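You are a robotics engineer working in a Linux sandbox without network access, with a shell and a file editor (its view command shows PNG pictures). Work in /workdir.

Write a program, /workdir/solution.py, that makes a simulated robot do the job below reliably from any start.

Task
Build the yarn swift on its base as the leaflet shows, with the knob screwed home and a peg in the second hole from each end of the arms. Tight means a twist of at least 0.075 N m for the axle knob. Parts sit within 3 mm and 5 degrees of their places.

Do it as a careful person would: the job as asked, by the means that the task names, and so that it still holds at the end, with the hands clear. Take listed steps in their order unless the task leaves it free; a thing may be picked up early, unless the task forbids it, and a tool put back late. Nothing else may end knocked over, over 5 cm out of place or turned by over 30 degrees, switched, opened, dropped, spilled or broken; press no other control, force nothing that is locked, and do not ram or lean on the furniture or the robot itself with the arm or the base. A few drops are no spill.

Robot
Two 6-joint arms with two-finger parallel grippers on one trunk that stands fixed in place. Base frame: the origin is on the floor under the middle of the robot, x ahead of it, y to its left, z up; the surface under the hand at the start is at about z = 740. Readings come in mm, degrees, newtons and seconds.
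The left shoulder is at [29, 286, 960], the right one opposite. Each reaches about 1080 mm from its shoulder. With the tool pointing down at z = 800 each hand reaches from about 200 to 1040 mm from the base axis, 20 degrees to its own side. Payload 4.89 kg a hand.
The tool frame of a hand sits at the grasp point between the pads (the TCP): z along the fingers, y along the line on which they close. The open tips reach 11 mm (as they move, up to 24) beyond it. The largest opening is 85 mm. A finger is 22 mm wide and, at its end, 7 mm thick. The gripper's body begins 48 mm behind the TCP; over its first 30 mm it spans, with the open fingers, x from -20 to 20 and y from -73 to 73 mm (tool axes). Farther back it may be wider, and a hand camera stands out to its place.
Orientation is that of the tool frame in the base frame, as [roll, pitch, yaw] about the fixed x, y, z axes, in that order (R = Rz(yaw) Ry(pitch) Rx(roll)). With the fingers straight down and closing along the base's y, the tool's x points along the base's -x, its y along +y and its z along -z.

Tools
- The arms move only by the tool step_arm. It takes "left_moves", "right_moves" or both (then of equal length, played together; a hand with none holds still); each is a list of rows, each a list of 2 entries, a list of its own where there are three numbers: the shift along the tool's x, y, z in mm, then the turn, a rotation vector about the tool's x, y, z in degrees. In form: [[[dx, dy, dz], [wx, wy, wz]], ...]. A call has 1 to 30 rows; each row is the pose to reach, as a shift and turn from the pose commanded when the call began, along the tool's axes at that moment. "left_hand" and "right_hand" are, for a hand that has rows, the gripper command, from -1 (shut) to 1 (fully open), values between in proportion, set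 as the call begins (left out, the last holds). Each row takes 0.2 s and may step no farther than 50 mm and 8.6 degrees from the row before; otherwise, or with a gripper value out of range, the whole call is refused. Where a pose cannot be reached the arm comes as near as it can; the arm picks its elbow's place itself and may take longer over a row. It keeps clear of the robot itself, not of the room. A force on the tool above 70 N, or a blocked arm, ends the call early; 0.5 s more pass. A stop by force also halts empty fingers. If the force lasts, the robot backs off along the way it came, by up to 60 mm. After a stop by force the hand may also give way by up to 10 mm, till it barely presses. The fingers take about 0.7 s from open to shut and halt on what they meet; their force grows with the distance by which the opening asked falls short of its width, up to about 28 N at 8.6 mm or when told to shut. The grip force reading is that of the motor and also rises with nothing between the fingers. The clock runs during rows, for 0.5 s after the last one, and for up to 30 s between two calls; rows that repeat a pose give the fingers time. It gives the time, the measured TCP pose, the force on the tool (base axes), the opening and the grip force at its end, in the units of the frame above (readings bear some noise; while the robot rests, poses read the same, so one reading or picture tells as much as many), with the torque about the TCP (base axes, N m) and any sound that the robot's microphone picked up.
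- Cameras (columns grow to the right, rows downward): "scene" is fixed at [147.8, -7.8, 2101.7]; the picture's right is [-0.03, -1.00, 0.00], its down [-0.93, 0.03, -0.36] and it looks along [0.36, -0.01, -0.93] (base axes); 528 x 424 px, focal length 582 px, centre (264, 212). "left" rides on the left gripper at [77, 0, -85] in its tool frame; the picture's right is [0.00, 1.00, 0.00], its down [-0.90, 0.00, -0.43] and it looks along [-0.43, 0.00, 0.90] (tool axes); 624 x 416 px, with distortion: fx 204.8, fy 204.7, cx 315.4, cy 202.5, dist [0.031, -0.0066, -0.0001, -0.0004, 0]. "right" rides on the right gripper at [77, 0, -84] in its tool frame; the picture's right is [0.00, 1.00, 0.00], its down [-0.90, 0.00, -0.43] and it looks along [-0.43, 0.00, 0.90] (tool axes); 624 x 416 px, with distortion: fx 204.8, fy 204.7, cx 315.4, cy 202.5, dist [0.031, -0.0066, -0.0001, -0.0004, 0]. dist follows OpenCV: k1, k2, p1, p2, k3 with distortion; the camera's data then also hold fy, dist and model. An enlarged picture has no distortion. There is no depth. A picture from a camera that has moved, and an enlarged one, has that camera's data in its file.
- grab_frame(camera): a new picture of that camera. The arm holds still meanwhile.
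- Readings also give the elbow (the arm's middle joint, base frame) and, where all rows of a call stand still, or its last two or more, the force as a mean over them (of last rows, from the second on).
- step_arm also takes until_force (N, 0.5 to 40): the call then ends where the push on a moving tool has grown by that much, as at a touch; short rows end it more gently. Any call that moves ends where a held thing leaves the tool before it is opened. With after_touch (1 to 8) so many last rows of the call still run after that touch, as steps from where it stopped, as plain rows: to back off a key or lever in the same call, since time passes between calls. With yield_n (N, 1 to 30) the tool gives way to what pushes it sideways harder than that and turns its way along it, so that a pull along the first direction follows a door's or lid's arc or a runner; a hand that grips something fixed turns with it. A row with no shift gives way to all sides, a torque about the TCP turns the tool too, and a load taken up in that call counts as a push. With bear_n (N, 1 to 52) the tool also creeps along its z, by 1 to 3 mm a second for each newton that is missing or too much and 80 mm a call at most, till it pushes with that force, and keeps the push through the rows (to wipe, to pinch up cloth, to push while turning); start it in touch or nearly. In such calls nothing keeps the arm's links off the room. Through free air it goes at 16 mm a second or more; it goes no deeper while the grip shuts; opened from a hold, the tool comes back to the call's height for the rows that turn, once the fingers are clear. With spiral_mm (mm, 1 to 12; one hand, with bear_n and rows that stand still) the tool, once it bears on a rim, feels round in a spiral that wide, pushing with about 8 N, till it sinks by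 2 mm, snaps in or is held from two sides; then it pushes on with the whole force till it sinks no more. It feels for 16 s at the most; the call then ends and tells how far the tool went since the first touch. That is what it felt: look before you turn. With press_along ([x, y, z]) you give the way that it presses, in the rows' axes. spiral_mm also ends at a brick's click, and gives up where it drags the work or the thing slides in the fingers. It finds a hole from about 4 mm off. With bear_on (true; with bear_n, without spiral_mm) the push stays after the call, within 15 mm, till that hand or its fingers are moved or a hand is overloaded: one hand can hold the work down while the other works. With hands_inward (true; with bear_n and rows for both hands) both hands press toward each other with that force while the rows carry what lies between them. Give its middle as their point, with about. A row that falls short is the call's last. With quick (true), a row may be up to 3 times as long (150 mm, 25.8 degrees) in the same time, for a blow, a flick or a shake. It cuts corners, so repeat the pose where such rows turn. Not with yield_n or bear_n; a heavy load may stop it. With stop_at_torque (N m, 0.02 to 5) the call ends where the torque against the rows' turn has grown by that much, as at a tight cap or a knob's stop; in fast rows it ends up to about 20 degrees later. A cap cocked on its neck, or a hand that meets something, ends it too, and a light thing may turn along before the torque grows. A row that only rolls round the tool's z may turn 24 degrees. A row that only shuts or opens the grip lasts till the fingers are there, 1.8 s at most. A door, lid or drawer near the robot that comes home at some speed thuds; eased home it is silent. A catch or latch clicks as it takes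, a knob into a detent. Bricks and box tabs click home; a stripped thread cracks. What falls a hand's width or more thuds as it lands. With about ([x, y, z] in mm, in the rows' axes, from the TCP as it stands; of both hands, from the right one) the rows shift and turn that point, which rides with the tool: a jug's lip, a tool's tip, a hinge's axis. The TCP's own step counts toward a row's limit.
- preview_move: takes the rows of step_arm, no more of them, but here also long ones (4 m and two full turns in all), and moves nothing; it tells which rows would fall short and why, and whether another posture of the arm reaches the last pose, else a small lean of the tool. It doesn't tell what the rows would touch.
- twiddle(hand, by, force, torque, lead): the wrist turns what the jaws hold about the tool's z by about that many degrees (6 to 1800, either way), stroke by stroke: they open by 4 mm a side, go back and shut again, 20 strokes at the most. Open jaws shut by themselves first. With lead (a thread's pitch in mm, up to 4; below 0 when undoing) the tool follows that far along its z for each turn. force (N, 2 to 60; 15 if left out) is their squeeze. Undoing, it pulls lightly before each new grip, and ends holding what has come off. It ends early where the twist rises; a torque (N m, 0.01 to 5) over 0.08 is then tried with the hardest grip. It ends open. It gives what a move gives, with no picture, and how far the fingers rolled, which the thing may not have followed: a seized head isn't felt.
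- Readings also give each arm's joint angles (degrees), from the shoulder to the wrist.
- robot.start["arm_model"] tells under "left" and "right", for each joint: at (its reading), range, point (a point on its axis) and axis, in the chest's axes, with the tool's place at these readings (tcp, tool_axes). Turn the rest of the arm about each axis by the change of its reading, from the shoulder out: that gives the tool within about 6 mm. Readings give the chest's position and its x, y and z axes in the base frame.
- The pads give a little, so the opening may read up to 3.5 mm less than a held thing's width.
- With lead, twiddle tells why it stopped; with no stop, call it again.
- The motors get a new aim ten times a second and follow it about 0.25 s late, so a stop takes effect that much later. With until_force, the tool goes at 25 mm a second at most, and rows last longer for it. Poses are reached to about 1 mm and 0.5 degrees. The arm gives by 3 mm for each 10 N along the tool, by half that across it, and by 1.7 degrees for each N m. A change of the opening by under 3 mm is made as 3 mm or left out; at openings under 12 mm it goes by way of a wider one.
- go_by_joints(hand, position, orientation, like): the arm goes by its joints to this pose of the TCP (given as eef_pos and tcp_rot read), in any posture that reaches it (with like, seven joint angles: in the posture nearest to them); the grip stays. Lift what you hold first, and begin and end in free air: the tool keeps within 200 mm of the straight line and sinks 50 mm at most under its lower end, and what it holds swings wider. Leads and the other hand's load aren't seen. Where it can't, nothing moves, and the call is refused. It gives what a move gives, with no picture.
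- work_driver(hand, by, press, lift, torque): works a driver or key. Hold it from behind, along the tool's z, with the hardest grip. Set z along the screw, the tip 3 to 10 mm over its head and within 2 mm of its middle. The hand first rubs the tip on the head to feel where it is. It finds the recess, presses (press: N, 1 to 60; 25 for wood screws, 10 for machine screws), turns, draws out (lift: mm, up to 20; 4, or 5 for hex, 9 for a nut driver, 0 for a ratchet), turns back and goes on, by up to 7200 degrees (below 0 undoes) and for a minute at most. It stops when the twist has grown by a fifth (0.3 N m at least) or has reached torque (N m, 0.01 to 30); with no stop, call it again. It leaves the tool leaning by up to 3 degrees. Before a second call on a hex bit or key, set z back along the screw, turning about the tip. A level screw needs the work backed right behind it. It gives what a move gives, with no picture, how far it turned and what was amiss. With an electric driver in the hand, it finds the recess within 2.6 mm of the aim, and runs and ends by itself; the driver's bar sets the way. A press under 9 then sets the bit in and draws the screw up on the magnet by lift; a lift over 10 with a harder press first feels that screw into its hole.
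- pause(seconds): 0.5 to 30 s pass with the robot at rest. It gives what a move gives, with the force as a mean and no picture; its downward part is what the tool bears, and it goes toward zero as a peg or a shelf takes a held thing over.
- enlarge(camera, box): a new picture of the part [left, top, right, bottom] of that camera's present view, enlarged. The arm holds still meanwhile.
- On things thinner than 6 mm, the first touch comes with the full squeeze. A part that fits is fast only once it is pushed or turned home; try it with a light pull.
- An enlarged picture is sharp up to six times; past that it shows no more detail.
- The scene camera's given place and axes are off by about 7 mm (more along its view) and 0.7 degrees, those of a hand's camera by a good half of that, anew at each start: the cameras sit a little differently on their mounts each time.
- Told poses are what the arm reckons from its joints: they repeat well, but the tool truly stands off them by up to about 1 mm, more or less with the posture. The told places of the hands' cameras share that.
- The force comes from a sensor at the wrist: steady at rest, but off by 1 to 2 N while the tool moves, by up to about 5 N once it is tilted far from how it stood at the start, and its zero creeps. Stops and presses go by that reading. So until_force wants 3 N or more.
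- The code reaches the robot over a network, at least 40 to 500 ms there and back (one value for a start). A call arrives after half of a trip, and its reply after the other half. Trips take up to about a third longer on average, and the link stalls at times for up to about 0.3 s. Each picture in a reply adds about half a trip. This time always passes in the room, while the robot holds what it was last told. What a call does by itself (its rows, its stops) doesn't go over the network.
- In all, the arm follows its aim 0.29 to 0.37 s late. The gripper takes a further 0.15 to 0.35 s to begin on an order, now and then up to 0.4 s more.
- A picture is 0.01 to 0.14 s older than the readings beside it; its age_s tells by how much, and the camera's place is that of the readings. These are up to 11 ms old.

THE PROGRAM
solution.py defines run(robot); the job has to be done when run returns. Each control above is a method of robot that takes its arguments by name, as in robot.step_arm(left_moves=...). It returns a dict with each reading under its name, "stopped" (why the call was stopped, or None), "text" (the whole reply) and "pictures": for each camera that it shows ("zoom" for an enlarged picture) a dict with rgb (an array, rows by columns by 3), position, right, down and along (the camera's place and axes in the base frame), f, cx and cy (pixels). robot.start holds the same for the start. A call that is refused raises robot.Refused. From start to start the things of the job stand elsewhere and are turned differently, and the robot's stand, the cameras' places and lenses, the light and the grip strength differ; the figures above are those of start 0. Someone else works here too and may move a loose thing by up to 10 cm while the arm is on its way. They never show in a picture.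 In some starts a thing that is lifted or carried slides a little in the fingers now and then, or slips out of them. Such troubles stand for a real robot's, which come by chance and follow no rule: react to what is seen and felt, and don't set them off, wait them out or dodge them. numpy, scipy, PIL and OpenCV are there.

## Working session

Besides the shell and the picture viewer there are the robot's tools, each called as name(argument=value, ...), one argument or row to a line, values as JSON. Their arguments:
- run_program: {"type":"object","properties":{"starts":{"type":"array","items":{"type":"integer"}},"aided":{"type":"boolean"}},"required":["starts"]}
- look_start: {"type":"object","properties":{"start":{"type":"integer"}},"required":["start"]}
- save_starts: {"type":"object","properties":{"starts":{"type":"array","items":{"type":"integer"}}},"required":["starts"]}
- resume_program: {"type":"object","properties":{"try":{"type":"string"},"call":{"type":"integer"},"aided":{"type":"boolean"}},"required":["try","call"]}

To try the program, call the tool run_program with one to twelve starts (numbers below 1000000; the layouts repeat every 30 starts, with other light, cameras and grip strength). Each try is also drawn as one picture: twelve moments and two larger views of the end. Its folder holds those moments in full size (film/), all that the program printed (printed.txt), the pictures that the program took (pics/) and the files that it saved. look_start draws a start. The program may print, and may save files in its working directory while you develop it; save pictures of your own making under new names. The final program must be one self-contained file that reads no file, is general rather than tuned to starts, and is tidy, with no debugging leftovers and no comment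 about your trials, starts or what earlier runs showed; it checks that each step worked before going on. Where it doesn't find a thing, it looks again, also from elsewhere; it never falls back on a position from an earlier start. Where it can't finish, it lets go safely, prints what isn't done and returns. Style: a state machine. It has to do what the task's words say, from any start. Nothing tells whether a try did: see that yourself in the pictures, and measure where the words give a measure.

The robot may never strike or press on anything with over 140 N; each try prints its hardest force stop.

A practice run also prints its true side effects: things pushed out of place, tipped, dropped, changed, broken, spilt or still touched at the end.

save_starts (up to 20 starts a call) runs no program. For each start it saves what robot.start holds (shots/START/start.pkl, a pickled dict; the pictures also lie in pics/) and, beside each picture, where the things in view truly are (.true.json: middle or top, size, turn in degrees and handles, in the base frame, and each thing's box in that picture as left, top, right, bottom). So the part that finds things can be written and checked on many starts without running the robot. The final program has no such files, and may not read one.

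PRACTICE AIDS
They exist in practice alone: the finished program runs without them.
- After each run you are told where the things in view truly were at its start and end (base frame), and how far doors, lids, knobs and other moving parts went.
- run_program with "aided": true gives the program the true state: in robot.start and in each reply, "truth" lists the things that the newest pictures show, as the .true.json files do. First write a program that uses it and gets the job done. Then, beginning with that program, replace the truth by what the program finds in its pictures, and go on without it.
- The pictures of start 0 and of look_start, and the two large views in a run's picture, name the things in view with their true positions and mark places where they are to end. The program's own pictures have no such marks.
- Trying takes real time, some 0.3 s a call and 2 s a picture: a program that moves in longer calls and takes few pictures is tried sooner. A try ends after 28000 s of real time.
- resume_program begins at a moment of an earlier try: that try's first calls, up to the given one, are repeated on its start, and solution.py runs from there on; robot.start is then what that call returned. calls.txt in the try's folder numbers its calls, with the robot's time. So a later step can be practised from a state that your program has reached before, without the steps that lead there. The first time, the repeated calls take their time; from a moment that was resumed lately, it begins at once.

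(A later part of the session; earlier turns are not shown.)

```bash
cd /workdir && ls && ls src dev runs && cat dev/build.sh && cat src/a_geo.py src/b_fit.py
```

```text
dev
pics
runs
shots
solution.py
src
start0
dev:
build.sh
e1.py
e2.py
e3.py
e4.py
e5.py
e6.py
e7.py
e8.py
hook.py
last.sh
lib0.py
mont.py
t1.py
t2.py
t3.py
t4.py
t5.py
t6.py
t7.py
vis.py

runs:
002_start0
003_start0
004_start0
005_start0
006_start0
007_start0
008_start0
009_start0
010_start0
011_start33
011_start36
011_start37
011_start41
011_start44
011_start45
012_start0
013_start0
014_start0
015_start0
015_start13
015_start5

src:
a_geo.py
b_fit.py
c_find.py
d_hand.py
e_world.py
f_job.py
#!/bin/sh
cd /workdir
if [ "$1" = final ]; then cat src/*.py > solution.py; else cat src/*.py dev/hook.py $1 > solution.py; fi
python -c "import ast;ast.parse(open('solution.py').read())" && wc -l solution.py
"""Builds the yarn swift: cross foot, hub, two arms, knob, four pegs, four yarn rests.

The hand cameras find each part by its colour and outline and measure it by fitting its edges.
A state machine then fetches the part, measures it in the fingers, sets it in place by touch
and looks whether it sits right. Lengths are in mm and angles in degrees.
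"""
import collections
import functools
import itertools

import cv2
import numpy as np
from scipy.spatial.transform import Rotation

X, Y, Z = np.eye(3)
FLAT = np.array([1.0, 1.0, 0.0])


# ---------------------------------------------------------------- geometry

def norm(v):
    return float(np.linalg.norm(v))


def unit(v):
    return v / max(norm(v), 1e-9)


def turn(axis, angle):
    return cv2.Rodrigues(np.radians(angle) * np.asarray(axis, float))[0]


def turn_of(R):
    """The rotation vector of R."""
    return Rotation.from_matrix(R).as_rotvec(degrees=True)


def heading(angle):
    return np.array([np.cos(np.radians(angle)), np.sin(np.radians(angle)), 0.0])


def bearing(v):
    return float(np.degrees(np.arctan2(v[1], v[0])))


def wrap(angle, period=360.0):
    return (angle + period / 2) % period - period / 2


def angle_between(a, b):
    return float(np.degrees(np.arccos(np.clip(unit(a) @ unit(b), -1, 1))))


def swing(a, b):
    """The least rotation that takes direction a to direction b."""
    axis = np.cross(a, b)
    if norm(axis) < 1e-6:
        axis = np.cross(a, X if abs(unit(a)[0]) < 0.9 else Y)
    return turn(unit(axis), angle_between(a, b))


def tool_down(yaw, tilt=0.0):
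    """Fingers down with the camera behind them as seen along yaw; tilt lifts the camera over them."""
    return turn(Z, yaw) @ np.diag([-1.0, 1.0, -1.0]) @ turn(Y, tilt)


class Pose:
    def __init__(self, p=(0, 0, 0), R=None):
        self.p = np.array(p, float)
        self.R = np.eye(3) if R is None else np.array(R, float)

    def __matmul__(self, other):
        return Pose(self.p + self.R @ other.p, self.R @ other.R)

    def __call__(self, points):
        return np.asarray(points, float) @ self.R.T + self.p

    def local(self, points):
        return (np.asarray(points, float) - self.p) @ self.R

    def inv(self):
        return Pose(-self.R.T @ self.p, self.R.T)

    def moved(self, shift):
        return Pose(self.p + shift, self.R)

    @property
    def axis(self):
        return self.R[:, 2]

    @property
    def yaw(self):
        return bearing(self.R[:, 0])


class Shape:
    """A rigid thing as boxes and cylinders about its z axis, with sample points on its edges."""

    def __init__(self):
        self.boxes, self.cylinders, self.limbs = [], [], []
        self.edges = np.zeros((0, 4, 3))
        self.skin = np.zeros((0, 3))

    def add_edges(self, points, tangents, face_a, face_b):
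        block = np.stack(np.broadcast_arrays(points, tangents, face_a, face_b), axis=1)
        self.edges = np.concatenate([self.edges, block])

    def line(self, a, b, face_a, face_b, pitch=5.0):
        a, b = np.array(a, float), np.array(b, float)
        n = max(2, int(round(norm(b - a) / pitch)))
        along = (np.arange(n)[:, None] + 0.5) / n
        self.add_edges(a + along * (b - a), unit(b - a), unit(np.array(face_a, float)), unit(np.array(face_b, float)))

    def circle(self, radius, z, face_a, face_b, x=0.0, pitch=2.2):
        """Faces are given as (outward, upward) parts of their normals."""
        n = max(12, int(2 * np.pi * radius / pitch))
        a = np.arange(n) * 2 * np.pi / n
        out = np.stack([np.cos(a), np.sin(a), 0 * a], axis=1)
        faces = [(r * out + up * Z) / np.hypot(r, up) for r, up in (face_a, face_b)]
        self.add_edges(radius * out + [x, 0, z], np.cross(Z, out), *faces)

    def hole(self, radius, chamfer, z, up, x=0.0):
        self.circle(radius + chamfer, z, (0, up), (0, up), x, pitch=1.8)
        self.circle(radius, z - up * chamfer, (-1, up), (-1, up), x, pitch=1.8)

    def box(self, low, high):
        low, high = np.array(low, float), np.array(high, float)
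        self.boxes.append((low, high))
        counts = np.ceil((high - low) / 5).astype(int) + 1
        grid = np.stack(np.meshgrid(*map(np.linspace, low, high, counts)), axis=-1).reshape(-1, 3)
        outer = (np.isclose(grid, low) | np.isclose(grid, high)).any(axis=1)
        self.skin = np.concatenate([self.skin, grid[outer]])
        return self

    def cylinder(self, radius, z0, z1):
        self.cylinders.append((radius, z0, z1))
        self.limbs.append((radius, z0, z1))
        a = np.linspace(0, 2 * np.pi, max(8, int(radius * 1.5)), endpoint=False)
        for z in np.linspace(z0, z1, int(np.ceil((z1 - z0) / 5)) + 1):
            ring = np.stack([radius * np.cos(a), radius * np.sin(a), z + 0 * a], axis=1)
            self.skin = np.concatenate([self.skin, ring])
        return self

    def outline(self, eye):
        """Points and tangents of the edges that face the eye, all in the shape's own frame."""
        points, tangents, face_a, face_b = self.edges.transpose(1, 0, 2)
        sight = eye - points
        sight /= np.linalg.norm(sight, axis=1, keepdims=True)
        facing = np.maximum((sight * face_a).sum(axis=1), (sight * face_b).sum(axis=1)) > 0.08
        points, tangents = [points[facing]], [tangents[facing]]
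        away = np.hypot(eye[0], eye[1])
        for radius, z0, z1 in self.limbs:
            if away > 1.5 * radius:
                z = np.arange(z0 + 1.2, z1 - 1, 2.4)
                for side in (-1, 1):
                    out = heading(bearing(eye) + side * np.degrees(np.arccos(radius / away)))
                    points.append(radius * out + z[:, None] * Z)
                    tangents.append(np.tile(Z, (len(z), 1)))
        return np.concatenate(points), np.concatenate(tangents)

    def hides(self, eye, points, margin):
        """Which points lie behind the shape, grown by margin, as seen from the eye."""
        ray = points - eye
        ray[np.abs(ray) < 1e-9] = 1e-9
        hidden = np.zeros(len(points), bool)
        for low, high in self.boxes:
            a, b = (low - margin - eye) / ray, (high + margin - eye) / ray
            enter, leave = np.minimum(a, b).max(axis=1), np.maximum(a, b).min(axis=1)
            hidden |= (enter < leave) & (enter < 1) & (leave > 0)
        for radius, z0, z1 in self.cylinders:
            a, b = (z0 - margin - eye[2]) / ray[:, 2], (z1 + margin - eye[2]) / ray[:, 2]
            square = (ray[:, :2] ** 2).sum(axis=1)
            middle = -(ray[:, :2] @ eye[:2]) / square
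            half = middle ** 2 - (eye[:2] @ eye[:2] - (radius + margin) ** 2) / square
            root = np.sqrt(np.maximum(half, 0))
            enter, leave = np.maximum(np.minimum(a, b), middle - root), np.minimum(np.maximum(a, b), middle + root)
            hidden |= (half > 0) & (enter < leave) & (enter < 1) & (leave > 0)
        return hidden

    def distance(self, points):
        """Signed distance of points from the shape's surface."""
        best = np.full(len(points), np.inf)
        offsets = [np.maximum(low - points, points - high) for low, high in self.boxes]
        for radius, z0, z1 in self.cylinders:
            offsets.append(np.stack([np.hypot(points[:, 0], points[:, 1]) - radius,
                                     np.maximum(z0 - points[:, 2], points[:, 2] - z1)], axis=1))
        for d in offsets:
            best = np.minimum(best, np.linalg.norm(np.maximum(d, 0), axis=1) + np.minimum(d.max(axis=1), 0))
        return best


def lap_bar(length, width, height, notch, up, holes=(), bevel=2.0):
    """A bar along x with a half-lap notch that opens to the side `up`; holes are (x, bore, chamfer)."""
    shape = Shape()
    l, w, h, n = length / 2, width / 2, height / 2 * up, notch / 2
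    shape.box([-n, -w, min(0, -h)], [n, w, max(0, -h)])
    for s in (-1, 1):
        shape.box([min(s * n, s * l), -w, -abs(h)], [max(s * n, s * l), w, abs(h)])
        shape.line([-l, s * w, -h], [l, s * w, -h], s * Y, -up * Z)
        shape.line([-n, s * w, 0], [n, s * w, 0], s * Y, up * Z, pitch=3)
        shape.line([s * (n + bevel), -w, h], [s * (n + bevel), w, h], up * Z, up * Z, pitch=3)
        shape.line([s * n, -w, h - up * bevel], [s * n, w, h - up * bevel], up * Z - s * X, -s * X, pitch=3)
        for t in (-1, 1):
            shape.line([t * (n + bevel), s * w, h], [t * l, s * w, h], s * Y, up * Z)
            shape.line([s * l, -w, t * h], [s * l, w, t * h], s * X, t * up * Z, pitch=3)
            shape.line([s * l, t * w, -h], [s * l, t * w, h], s * X, t * Y, pitch=4)
            shape.line([s * n, t * w, 0], [s * n, t * w, h - up * bevel], t * Y, t * Y, pitch=3)
    for x, bore, chamfer in holes:
        shape.hole(bore, chamfer, h if x else 0, up, x)
        shape.hole(bore, chamfer, -h, -up, x)
    return shape


def bored_disc(radius, height, bore, chamfer=1.0):
    shape = Shape().cylinder(radius, -height / 2, height / 2)
    for up in (-1, 1):
        shape.circle(radius - chamfer, up * height / 2, (0, up), (0, up))
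        shape.circle(radius, up * (height / 2 - chamfer), (1, up), (1, 0))
        shape.hole(bore, chamfer, up * height / 2, up)
    return shape


def base_shape():
    shape = lap_bar(260, 45, 24, 46, 1).cylinder(4, 0, 77)
    shape.circle(3, 80, (0, 1), (0, 1), pitch=0.8)
    return shape


def knob_shape():
    shape = Shape().cylinder(16, -4, 6).cylinder(9, -10, -4)
    shape.cylinders.append((14.5, 6, 10))
    shape.circle(14, 10, (0, 1), (1, 1))
    shape.circle(16, 6, (1, 1), (1, 0))
    shape.circle(16, -3.8, (1, 0), (0, -1))
    shape.circle(8.5, -10, (1, -1), (0, -1))
    shape.hole(3.4, 0.8, -10, -1)
    return shape


def peg_shape():
    shape = Shape().cylinder(7, -39, 52).cylinder(4, -55, -39)
    shape.cylinders.append((5.5, 52, 56))
    shape.circle(4.05, 56, (0, 1), (1, 1), pitch=1.0)
    shape.circle(7, -39, (1, 0), (0, -1), pitch=1.2)
    shape.circle(4, -55, (1, 0), (1, -1), pitch=1.0)
    return shape


def tray_shape(length):
    shape = Shape().box([-length / 2, -105, -8], [length / 2, 105, 0])
    for s in (-1, 1):
        l = length / 2
        shape.box([-l, s * 102 - 3, 0], [l, s * 102 + 3, 4]).box([s * (l - 3) - 3, -99, 0], [s * (l - 3) + 3, 99, 4])
        for inset in (0, 6):
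            shape.line([inset - l, s * (105 - inset), 4], [l - inset, s * (105 - inset), 4], Z, Z, pitch=10)
            shape.line([s * (l - inset), inset - 105, 4], [s * (l - inset), 105 - inset, 4], Z, Z, pitch=10)
    return shape


def finger_reach(opening):
    """How far the finger tips stand beyond the TCP."""
    return float(np.sqrt(57.15 ** 2 - (opening / 2 - 5.5) ** 2) - 33)


@functools.cache
def gripper_shape(opening, with_wrist=True):
    half, tip = opening / 2, finger_reach(opening)
    shape = Shape()
    for s in (-1, 1):
        for x, y0, y1, z0, z1 in ((11, half, half + 7, tip - 6, tip), (11, half, half + 14, tip - 38, tip - 6),
                                  (14, half + 2, half + 31, tip - 54, tip - 38), (19.5, 6, half + 14, -76, tip - 43),
                                  (14, 30, max(half + 31, 62), -95, tip - 54)):
            shape.box([-x, min(s * y0, s * y1), z0], [x, max(s * y0, s * y1), z1])
    shape.box([-20, -40, -102], [20, 40, -48])
    if with_wrist:
        shape.box([-55, -18, -119], [-31, 18, -83]).box([30, -25, -120], [98, 25, -82]).cylinder(40, -200, -102)
    return shape


def fittings_tray_shape():
    shape = tray_shape(310).box([95, -90, 0], [135, 90, 20])
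    for s in (-1, 1):
        shape.line([115 + 20 * s, -90, 20], [115 + 20 * s, 90, 20], Z, Z)
        shape.line([95, 90 * s, 20], [135, 90 * s, 20], Z, Z)
    return shape


ARM_HOLES = (70, 100, 130, 160)
SHAPES = {
    "base": base_shape(),
    "foot": lap_bar(260, 45, 24, 46, -1, [(0, 4.2, 0.8)]),
    "hub": bored_disc(24, 35, 4.5),
    "arm": lap_bar(360, 32, 20, 33, 1, [(0, 4.5, 1)] + [(s * x, 4.15, 0.8) for x in ARM_HOLES for s in (-1, 1)]),
    "knob": knob_shape(),
    "peg": peg_shape(),
    "rest": bored_disc(19, 14, 7.5),
    "arm tray": tray_shape(380),
    "fittings tray": fittings_tray_shape(),
}


# ---------------------------------------------------------------- pictures and edge fitting

def camera_pose(picture):
    axes = np.column_stack([picture["right"], picture["down"], picture["along"]])
    return Pose(picture["position"], Rotation.from_matrix(axes).as_matrix())


class View:
    """A picture of a hand camera. The mount is that camera's true pose in its told frame."""

    def __init__(self, picture, tool, opening, mount):
        rgb = picture["rgb"]
        self.f, self.centre = float(picture["f"]), np.array([picture["cx"], picture["cy"]]) - 0.5
        if picture.get("dist") is not None:
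            lens = np.array([[self.f, 0, self.centre[0]], [0, picture.get("fy", self.f), self.centre[1]], [0, 0, 1]])
            ideal = lens.copy()
            ideal[1, 1] = self.f
            rgb = cv2.undistort(rgb, lens, np.array(picture["dist"], float), None, ideal)
        self.rgb = rgb.astype(np.float32)
        self.tone = cv2.GaussianBlur(np.log(self.rgb + 40), (0, 0), 0.7)
        self.size = np.array(rgb.shape[1::-1])
        self.told, self.mount = camera_pose(picture), mount
        self.blockers = [(gripper_shape(round(opening), False), tool, 1.5)]

    @property
    def camera(self):
        return self.told @ self.mount

    def project(self, points):
        q = self.camera.local(points)
        return self.f * q[..., :2] / np.maximum(q[..., 2:], 1e-3) + self.centre

    def ray(self, pixel):
        return self.camera.R @ unit(np.append((np.asarray(pixel) - self.centre) / self.f, 1))

    def shows(self, points, others=(), border=3):
        """Which points lie in the picture, hidden neither by the hand nor by the other things."""
        pixels = self.project(points)
        seen = ((pixels > border) & (pixels < self.size - 1 - border)).all(axis=1)
        eye = self.camera.p
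        points = points + 2.5 * (eye - points) / np.linalg.norm(eye - points, axis=1, keepdims=True)
        for shape, pose, margin in itertools.chain(self.blockers, ((s, p, -0.3) for s, p in others)):
            seen[seen] = ~shape.hides(pose.local(eye), pose.local(points[seen]), margin)
        return seen

    def sample(self, image, pixels):
        pixels = pixels.astype(np.float32)
        return cv2.remap(image, pixels[..., 0], pixels[..., 1], cv2.INTER_LINEAR, borderMode=cv2.BORDER_REPLICATE)


class EdgeSearch:
    """The edges that a picture shows near the outline of a shape in a supposed pose."""

    KEPT = 5

    def __init__(self, view, shape, pose, reach, others):
        self.view = view
        points, tangents = shape.outline(pose.local(view.camera.p))
        seen = view.shows(pose(points), [(shape, pose), *others])
        points, tangents = points[seen], tangents[seen]
        self.scale = view.f / np.maximum(view.camera.local(pose(points))[:, 2], 20)
        pixels = view.project(pose(points))
        along = view.project(pose(points + 0.1 * tangents)) - pixels
        length = np.linalg.norm(along, axis=1)
        plain = length > 0.025 * self.scale
        self.points, self.pixels, self.scale = points[plain], pixels[plain], self.scale[plain]
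        along = along[plain] / length[plain, None]
        self.normals = along[:, ::-1] * [1, -1]
        self.offsets = self.weights = np.zeros((0, self.KEPT))
        if len(self.points):
            self.find_edges(along, reach)

    def find_edges(self, along, reach):
        span = int(np.clip(reach * np.median(self.scale), 4, 70)) + 2
        steps = np.arange(-span, span + 1)
        sideways = np.linspace(-1, 1, 5)[:, None] * np.clip(0.9 * self.scale, 1, 4)
        grid = self.pixels[:, None] + steps[:, None] * self.normals[:, None]
        profile = np.mean([self.view.sample(self.view.tone, grid + (s[:, None] * along)[:, None]) for s in sideways], axis=0)
        slope = np.linalg.norm(profile[:, 2:] - profile[:, :-2], axis=2) / 2
        floor = 2.2 * np.percentile(slope, 30) + 0.003
        left, middle, right = slope[:, :-2], slope[:, 1:-1], slope[:, 2:]
        peaks = np.where((middle > left) & (middle >= right) & (middle > floor), middle, 0)
        best = np.argsort(-peaks, axis=1)[:, :self.KEPT]
        left, middle, right, peaks = (np.take_along_axis(a, best, axis=1) for a in (left, middle, right, peaks))
        self.offsets = steps[2:-2][best] + np.clip(0.5 * (right - left) / np.maximum(2 * middle - left - right, 1e-9), -1, 1)
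        self.weights = np.maximum(peaks - 0.7 * floor, 0) / (peaks + 0.035)

    def misfit(self, pose, width):
        """For each point: how far it is off the edges within width of it (pixels), and their weight."""
        shift = ((self.view.project(pose(self.points)) - self.pixels) * self.normals).sum(axis=1)
        gaps = shift[:, None] - self.offsets
        weights = self.weights * np.exp(-0.5 * (gaps / np.maximum(width * self.scale, 0.6)[:, None]) ** 2)
        total = weights.sum(axis=1)
        return (weights * gaps).sum(axis=1) / (total + 1e-9), total / (total + 0.15)

    def slopes(self, pose, pivot):
        """How the misfit changes with the shape's shift and turn about the pivot, and with the camera's mount."""
        camera, world = self.view.camera, pose(self.points)
        q = camera.local(world)
        g = np.column_stack([self.normals, -(self.normals * q[:, :2]).sum(axis=1) / q[:, 2]]) * self.view.f / q[:, 2:]
        w = g @ camera.R.T
        return np.hstack([w, np.radians(np.cross(world - pose(pivot), w)), -g, np.radians(np.cross(g, q))])


class Fit:
    """A pose, the share of its outline that lies on edges, and how many outline points were in view."""

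    def __init__(self, pose, score, points):
        self.pose, self.score, self.points = pose, score, points


def fit_pose(views, shape, guess, spread, reach=4.0, others=(), frame=None, calibrate=False):
    """Fits a shape to the edges in the views. spread: how far it may be off the guess, in shift and turn
    about the origin and axes of frame. With calibrate, the views' camera mount is fitted as well."""
    frame = frame or Pose(guess.p)
    pivot = guess.local(frame.p)
    prior = np.zeros((12, 12))
    prior[:6, :6] = np.kron(np.eye(2), frame.R.T) / np.array(spread, float)[:, None]
    prior[6:, 6:] = np.diag(1 / np.array([4, 4, 4, 0.5, 0.5, 0.5]))
    pose, mount, free = guess, views[0].mount, 12 if calibrate else 6
    while True:
        searches = [EdgeSearch(view, shape, pose, max(1.6 * reach, 1.5), others) for view in views]
        searches = [search for search in searches if len(search.points)]
        if not searches:
            return Fit(guess, 0.0, 0)
        for width in np.repeat(np.maximum(reach * np.array([0.6, 0.4, 0.25]), 0.2), 3):
            off = np.concatenate([pose(pivot) - frame.p, turn_of(pose.R @ guess.R.T), mount.p, turn_of(mount.R)])
            normal, pull = prior.T @ prior, prior.T @ prior @ off
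            for search in searches:
                gaps, weights = search.misfit(pose, width)
                weights = weights / (np.maximum(width * search.scale, 0.6) * 2.5) ** 2
                slopes = search.slopes(pose, pivot)
                normal, pull = normal + slopes.T @ (slopes * weights[:, None]), pull + slopes.T @ (weights * gaps)
            step = -np.linalg.solve(normal[:free, :free], pull[:free])
            pose = Pose(pose(pivot) + step[:3], turn(step[3:6], 1) @ pose.R) @ Pose(-pivot)
            if calibrate:
                moved = mount @ Pose(step[6:9], turn(step[9:], 1))
                mount.p, mount.R = moved.p, moved.R
        if reach <= 1.0:
            support = np.concatenate([search.misfit(pose, 0.3)[1] for search in searches])
            return Fit(pose, float(support.mean()), len(support))
        reach = max(reach * 0.4, 0.8)
```

```bash
cd /workdir && cat src/c_find.py src/d_hand.py
```

```text
# ---------------------------------------------------------------- finding things

TABLE = 740.0
DARK_WOOD, LIGHT_WOOD = (0.28, 0.22, 0.11), (0.12, 0.28, 0.11)
# Log ratios of red to green and of green to blue, and how widely they scatter.
COLOURS = {"base": DARK_WOOD, "foot": DARK_WOOD, "hub": DARK_WOOD, "arm": LIGHT_WOOD, "arm tray": LIGHT_WOOD,
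           "fittings tray": LIGHT_WOOD, "knob": (0.27, 1.0, 0.28), "peg": (0.5, 0.56, 0.14), "rest": (0.0, 0.03, 0.09)}

UPRIGHT, OVERTURNED, ON_SIDE, LYING = np.eye(3), turn(X, 180), turn(X, 90), turn(Y, 90)
# The ways a thing can lie, each with the turn after which it looks the same again (0: any turn).
USUAL_LIES = {"base": [(UPRIGHT, 180)], "foot": [(UPRIGHT, 180)], "hub": [(UPRIGHT, 0)], "knob": [(UPRIGHT, 0)],
              "arm": [(UPRIGHT, 180), (OVERTURNED, 180)], "peg": [], "rest": [(UPRIGHT, 0)],
              "arm tray": [(UPRIGHT, 180)], "fittings tray": [(UPRIGHT, 360)]}
FALLEN_LIES = {"foot": [(OVERTURNED, 180), (ON_SIDE, 360)], "hub": [(LYING, 180)], "arm": [(ON_SIDE, 360)],
               "knob": [(OVERTURNED, 0), (turn(Y, 50), 360), (LYING, 360)], "peg": [(LYING, 360)], "rest": [(LYING, 180)]}


def likeness(rgb, kind):
    """How much each colour is like that of the kind, from 0 to 1."""
    red, green, blue = np.moveaxis(np.log(rgb + 10), -1, 0)
    warm, yellow, scatter = COLOURS[kind]
    return np.exp(-0.5 * ((red - green - warm) ** 2 + (green - blue - yellow) ** 2) / scatter ** 2)


def colour_match(views, kind, pose, others):
    """The share of a supposed thing's visible surface that has its colour."""
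    shape, samples = SHAPES[kind], [np.zeros(1)]
    points = pose(shape.skin[::1 + len(shape.skin) // 300] * 0.93)
    for view in views:
        pixels = view.project(points[view.shows(points, others)])
        if len(pixels):
            samples.append(likeness(view.sample(view.rgb, pixels[None])[0], kind))
    return float(np.concatenate(samples).mean())


class Template:
    """What a thing shows from straight above: edge points with their normals, and points of its face."""

    def __init__(self, shape, lie):
        eye = lie.T @ (3000 * Z)
        points, tangents = shape.outline(eye)
        seen = ~shape.hides(eye, points + 2.5 * unit(eye), -0.3)
        points, tangents = points[seen] @ lie.T, tangents[seen] @ lie.T
        level = np.abs(tangents[:, 2]) < 0.8
        pick = np.random.default_rng(0).permutation(np.flatnonzero(level))[:90]
        self.points, self.normals = points[pick] * FLAT, np.degrees(np.arctan2(tangents[pick, 0], -tangents[pick, 1]))
        self.height = float(np.median(points[pick, 2]))
        self.depth = -float((shape.skin @ lie.T)[:, 2].min())
        self.radius = float(np.linalg.norm(self.points, axis=1).max())
        spots = np.random.default_rng(0).uniform(self.points.min(axis=0), self.points.max(axis=0), (200, 3)) - 200 * Z
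        self.face = spots[shape.hides(eye, spots * [0.93, 0.93, 1] @ lie, -2.5)][:24] * FLAT * 0.9


class Plan:
    """A picture redrawn as the view from straight above of the level plane at a height."""

    PITCH, CELLS, BINS = 2.5, 400, 8

    def __init__(self, view, height, kind):
        camera, sight = view.camera, view.ray(view.centre)
        middle = camera.p + sight * min((height - camera.p[2]) / min(sight[2], -0.1), 450)
        self.corner = middle * FLAT - FLAT * self.PITCH * self.CELLS / 2 + height * Z
        lens = np.array([[view.f, 0, view.centre[0]], [0, view.f, view.centre[1]], [0, 0, 1]])
        fine = self.PITCH / 2
        warp = lens @ camera.R.T @ np.column_stack([fine * X, fine * Y, self.corner - camera.p])
        rgb = cv2.warpPerspective(view.rgb, warp, (2 * self.CELLS,) * 2, flags=cv2.INTER_LINEAR | cv2.WARP_INVERSE_MAP)
        tone = cv2.GaussianBlur(np.log(rgb + 40), (0, 0), 0.7)
        dx, dy = cv2.Sobel(tone, -1, 1, 0) / 8, cv2.Sobel(tone, -1, 0, 1) / 8
        xx, xy, yy = (np.einsum("ijk,ijk->ij", a, b) for a, b in ((dx, dx), (dx, dy), (dy, dy)))
        energy = xx + yy + 1e-9
        strength = energy / (energy + 0.03 ** 2)
        self.edges = []
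        for k in range(self.BINS):
            c, s = map(float, heading(180 * k / self.BINS)[:2])
            share = (c * c * xx + 2 * c * s * xy + s * s * yy) / energy
            self.edges.append(np.ascontiguousarray(cv2.dilate(strength * (share * share) ** 2, np.ones((3, 3)))[::2, ::2]))
        self.colour = likeness(rgb[::2, ::2], kind).astype(np.float32)

    def gather(self, layers, points):
        """For every cell: the mean of the layers at the given offsets from it."""
        n = self.CELLS
        total = np.zeros((n, n), np.float32)
        for layer, (x, y) in zip(layers, np.rint(points[:, :2] / self.PITCH).astype(int)):
            total[max(-y, 0):n - max(y, 0), max(-x, 0):n - max(x, 0)] += layer[max(y, 0):n + min(y, 0), max(x, 0):n + min(x, 0)]
        return total / len(points)

    def matches(self, template, period, count):
        """The best places for the template, as (score, point, yaw)."""
        best, yaws = np.zeros((2, self.CELLS, self.CELLS), np.float32)
        for yaw in np.arange(0, max(period, 1), min(np.degrees(5 / template.radius), 12)):
            R = turn(Z, yaw).T
            bins = np.rint((template.normals + yaw) * self.BINS / 180).astype(int) % self.BINS
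            score = self.gather([self.edges[k] for k in bins], template.points @ R)
            score *= 0.3 + 0.7 * self.gather(itertools.repeat(self.colour), template.face @ R)
            yaws[score > best] = yaw
            best = np.maximum(best, score)
        rows, columns = np.nonzero((best == cv2.dilate(best, np.ones((11, 11)))) & (best > 0.22))
        found = [(best[r, c], self.corner + self.PITCH * np.array([c, r, 0]), yaws[r, c]) for r, c in zip(rows, columns)]
        return sorted(found, key=lambda match: -match[0])[:count]


def guesses(view, kind, lies, floor, count):
    """Poses in which a thing of the kind may lie in the view, on a floor of about that height."""
    for lie, period in lies:
        template = Template(SHAPES[kind], lie)
        plan = Plan(view, floor + template.depth + template.height, kind)
        for _, point, yaw in plan.matches(template, period, count):
            yield Pose(point - template.height * Z, turn(Z, yaw) @ lie)


# ---------------------------------------------------------------- the hands

class Trouble(Exception):
    """A step did not go as planned."""


class Hand:
    """One arm with its gripper and camera. aim is the pose last commanded, pose the one measured."""

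    ARM_SPAN, ARM_OFFSET, WRIST, TOOL = 817.0, 134.0, 100.0, 242.0
    OPEN = 85.0

    def __init__(self, robot, name):
        start = robot.start
        self.robot, self.name, self.side = robot, name, 1 if name == "left" else -1
        chest = Pose(start["chest position"], np.transpose(start["chest axes"]))
        self.shoulder = chest(start["arm_model"][name]["point"][0])
        self.home = Pose([430, 520 * self.side, 1070], tool_down(0))
        self.mount = Pose()
        self.load = self.hold = None
        self.read(start)
        self.aim = self.pose
        picture = start["pictures"][name]
        self.eye = self.pose.inv() @ camera_pose(picture)
        self.f, self.centre, self.size = picture["f"], np.array([picture["cx"], picture["cy"]]), np.array(picture["rgb"].shape[1::-1])

    def read(self, reply):
        R = Rotation.from_euler("xyz", reply[self.name + "_tcp_rot"], degrees=True).as_matrix()
        self.pose = Pose(reply[self.name + "_eef_pos"], R)
        self.opening = float(np.clip(reply[self.name + "_opening"], 0, self.OPEN))
        self.force = np.array(reply[self.name + "_ft_force"], float)
        return reply

    def wrist_axes(self, p, z):
        """For a tool at p pointing along z: the reach left in the arm, and the tool's x and y at zero roll."""
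        wrist = p - self.TOOL * z - self.shoulder
        pan = bearing(wrist) + self.side * np.degrees(np.arcsin(self.ARM_OFFSET / max(norm(wrist[:2]), self.ARM_OFFSET)))
        across = heading(pan + 90)
        ahead = unit(np.cross(z, across))
        slack = self.ARM_SPAN - norm(wrist - self.WRIST * ahead + self.side * self.ARM_OFFSET * across)
        return slack, -ahead, np.cross(ahead, z)

    def posture(self, pose):
        """The reach left in the arm and the roll of the last joint."""
        slack, x, y = self.wrist_axes(pose.p, pose.axis)
        return slack, bearing([pose.R[:, 0] @ x, pose.R[:, 0] @ y])

    def reaches(self, pose, spare):
        slack, roll = self.posture(pose)
        return slack > spare and abs(roll) < 172 - spare / 3

    def rolled(self, p, z, roll):
        _, x, y = self.wrist_axes(p, z)
        return Pose(p, np.column_stack([x, y, z]) @ turn(Z, roll))

    def way(self, a, b):
        """Poses from a to b on a straight line, rolling the way that the last joint allows."""
        rolls = self.posture(a)[1], self.posture(b)[1]
        count = max(norm(b.p - a.p) / 38, (abs(rolls[1] - rolls[0]) + angle_between(a.axis, b.axis)) / 7)
        return [self.rolled(a.p + t * (b.p - a.p), unit(a.axis + t * (b.axis - a.axis)), rolls[0] + t * (rolls[1] - rolls[0]))
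                for t in np.linspace(0, 1, int(count) + 2)]

    def follow(self, poses, step=40.0, opening=None, **options):
        """Moves through the poses. Returns why the move was stopped, or None."""
        path = [self.aim]
        for pose in poses:
            last = path[-1]
            shift, spin = pose.p - last.p, turn_of(pose.R @ last.R.T)
            count = int(max(norm(shift) / step, norm(spin) / 8.3)) + 1
            path += [Pose(last.p + t * shift, turn(spin, t) @ last.R) for t in np.arange(1, count + 1) / count]
        if opening is not None:
            options[self.name + "_hand"] = float(np.clip(2 * opening / self.OPEN - 1, -1, 1))
        path, stopped = path[1:], None
        while path and not stopped:
            rows = list(itertools.takewhile(lambda pose: norm(turn_of(self.aim.R.T @ pose.R)) < 160, path[:30]))
            path = path[len(rows):]
            options[self.name + "_moves"] = [[self.aim.local(p.p).tolist(), turn_of(self.aim.R.T @ p.R).tolist()] for p in rows]
            stopped = self.read(self.robot.step_arm(**options))["stopped"]
            self.aim = self.pose if stopped or "bear_n" in options else rows[-1]
        return stopped

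    def move(self, poses, step=40.0, opening=None):
        """Moves through free air, and lets the measured pose correct the reckoning of the aim."""
        stopped = self.follow([*poses, poses[-1], poses[-1]], step, opening)
        if stopped:
            raise Trouble(f"the {self.name} hand was stopped: {stopped}")
        shift, spin = self.pose.p - self.aim.p, turn_of(self.pose.R @ self.aim.R.T)
        trust = 1.0 if norm(shift) > 4 or norm(spin) > 1.5 else 0.35
        self.aim = Pose(self.aim.p + trust * shift, turn(spin, trust) @ self.aim.R)

    def settle_at(self, goal):
        """Goes to a pose as exactly as the joints allow. They stick in small moves, so each try takes a run-up."""
        aim = goal
        for _ in range(3):
            if self.follow([aim.moved(6 * Z + 5 * self.side * Y), aim.moved(6 * Z), aim, aim], 10):
                raise Trouble(f"the {self.name} hand was stopped over its goal")
            miss = goal.p - self.pose.p
            if norm(miss[:2]) < 0.35:
                break
            aim = aim.moved(miss)

    def set_opening(self, opening):
        self.follow([self.aim] * 2, opening=opening)
        before = np.inf
        while abs(self.opening - before) > 0.3:
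            before = self.opening
            self.read(self.robot.pause(seconds=0.5))

    def photo(self, points=None):
        """A picture, enlarged to the given points if there are any."""
        if points is None:
            picture = self.robot.grab_frame(camera=self.name)["pictures"][self.name]
        else:
            q = (self.pose @ self.eye @ self.mount).local(points)
            pixels = np.clip(self.f * q[:, :2] / np.maximum(q[:, 2:], 20) + self.centre, 0, self.size)
            low, high = pixels.min(axis=0), pixels.max(axis=0)
            half = self.size / 2 * np.clip(((high - low + 30) / self.size).max(), 0.22, 0.95)
            middle = np.clip((low + high) / 2, half, self.size - half)
            box = [int(edge) for edge in (*(middle - half), *(middle + half))]
            picture = self.robot.enlarge(camera=self.name, box=box)["pictures"]["zoom"]
        self.pose = camera_pose(picture) @ self.eye.inv()
        view = View(picture, self.pose, self.opening, self.mount)
        if self.load:
            view.blockers.append((self.load.shape, self.pose @ self.hold, 2.0))
        return view

    def viewpoint(self, point, distance, lean, roll, aside):
        """The pose from which the camera has the point above the fingers, aside degrees off its middle,
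        with the tool leaning outward by lean."""
        z = turn(np.cross(unit((point - self.shoulder) * FLAT), Z), lean) @ -Z
        R = self.rolled(point - 100 * z, z, roll).R
        sight = self.eye.R @ unit(np.array([np.tan(np.radians(aside)), -0.21, 1]))
        return Pose(point - R @ (distance * sight + self.eye.p), R)
```

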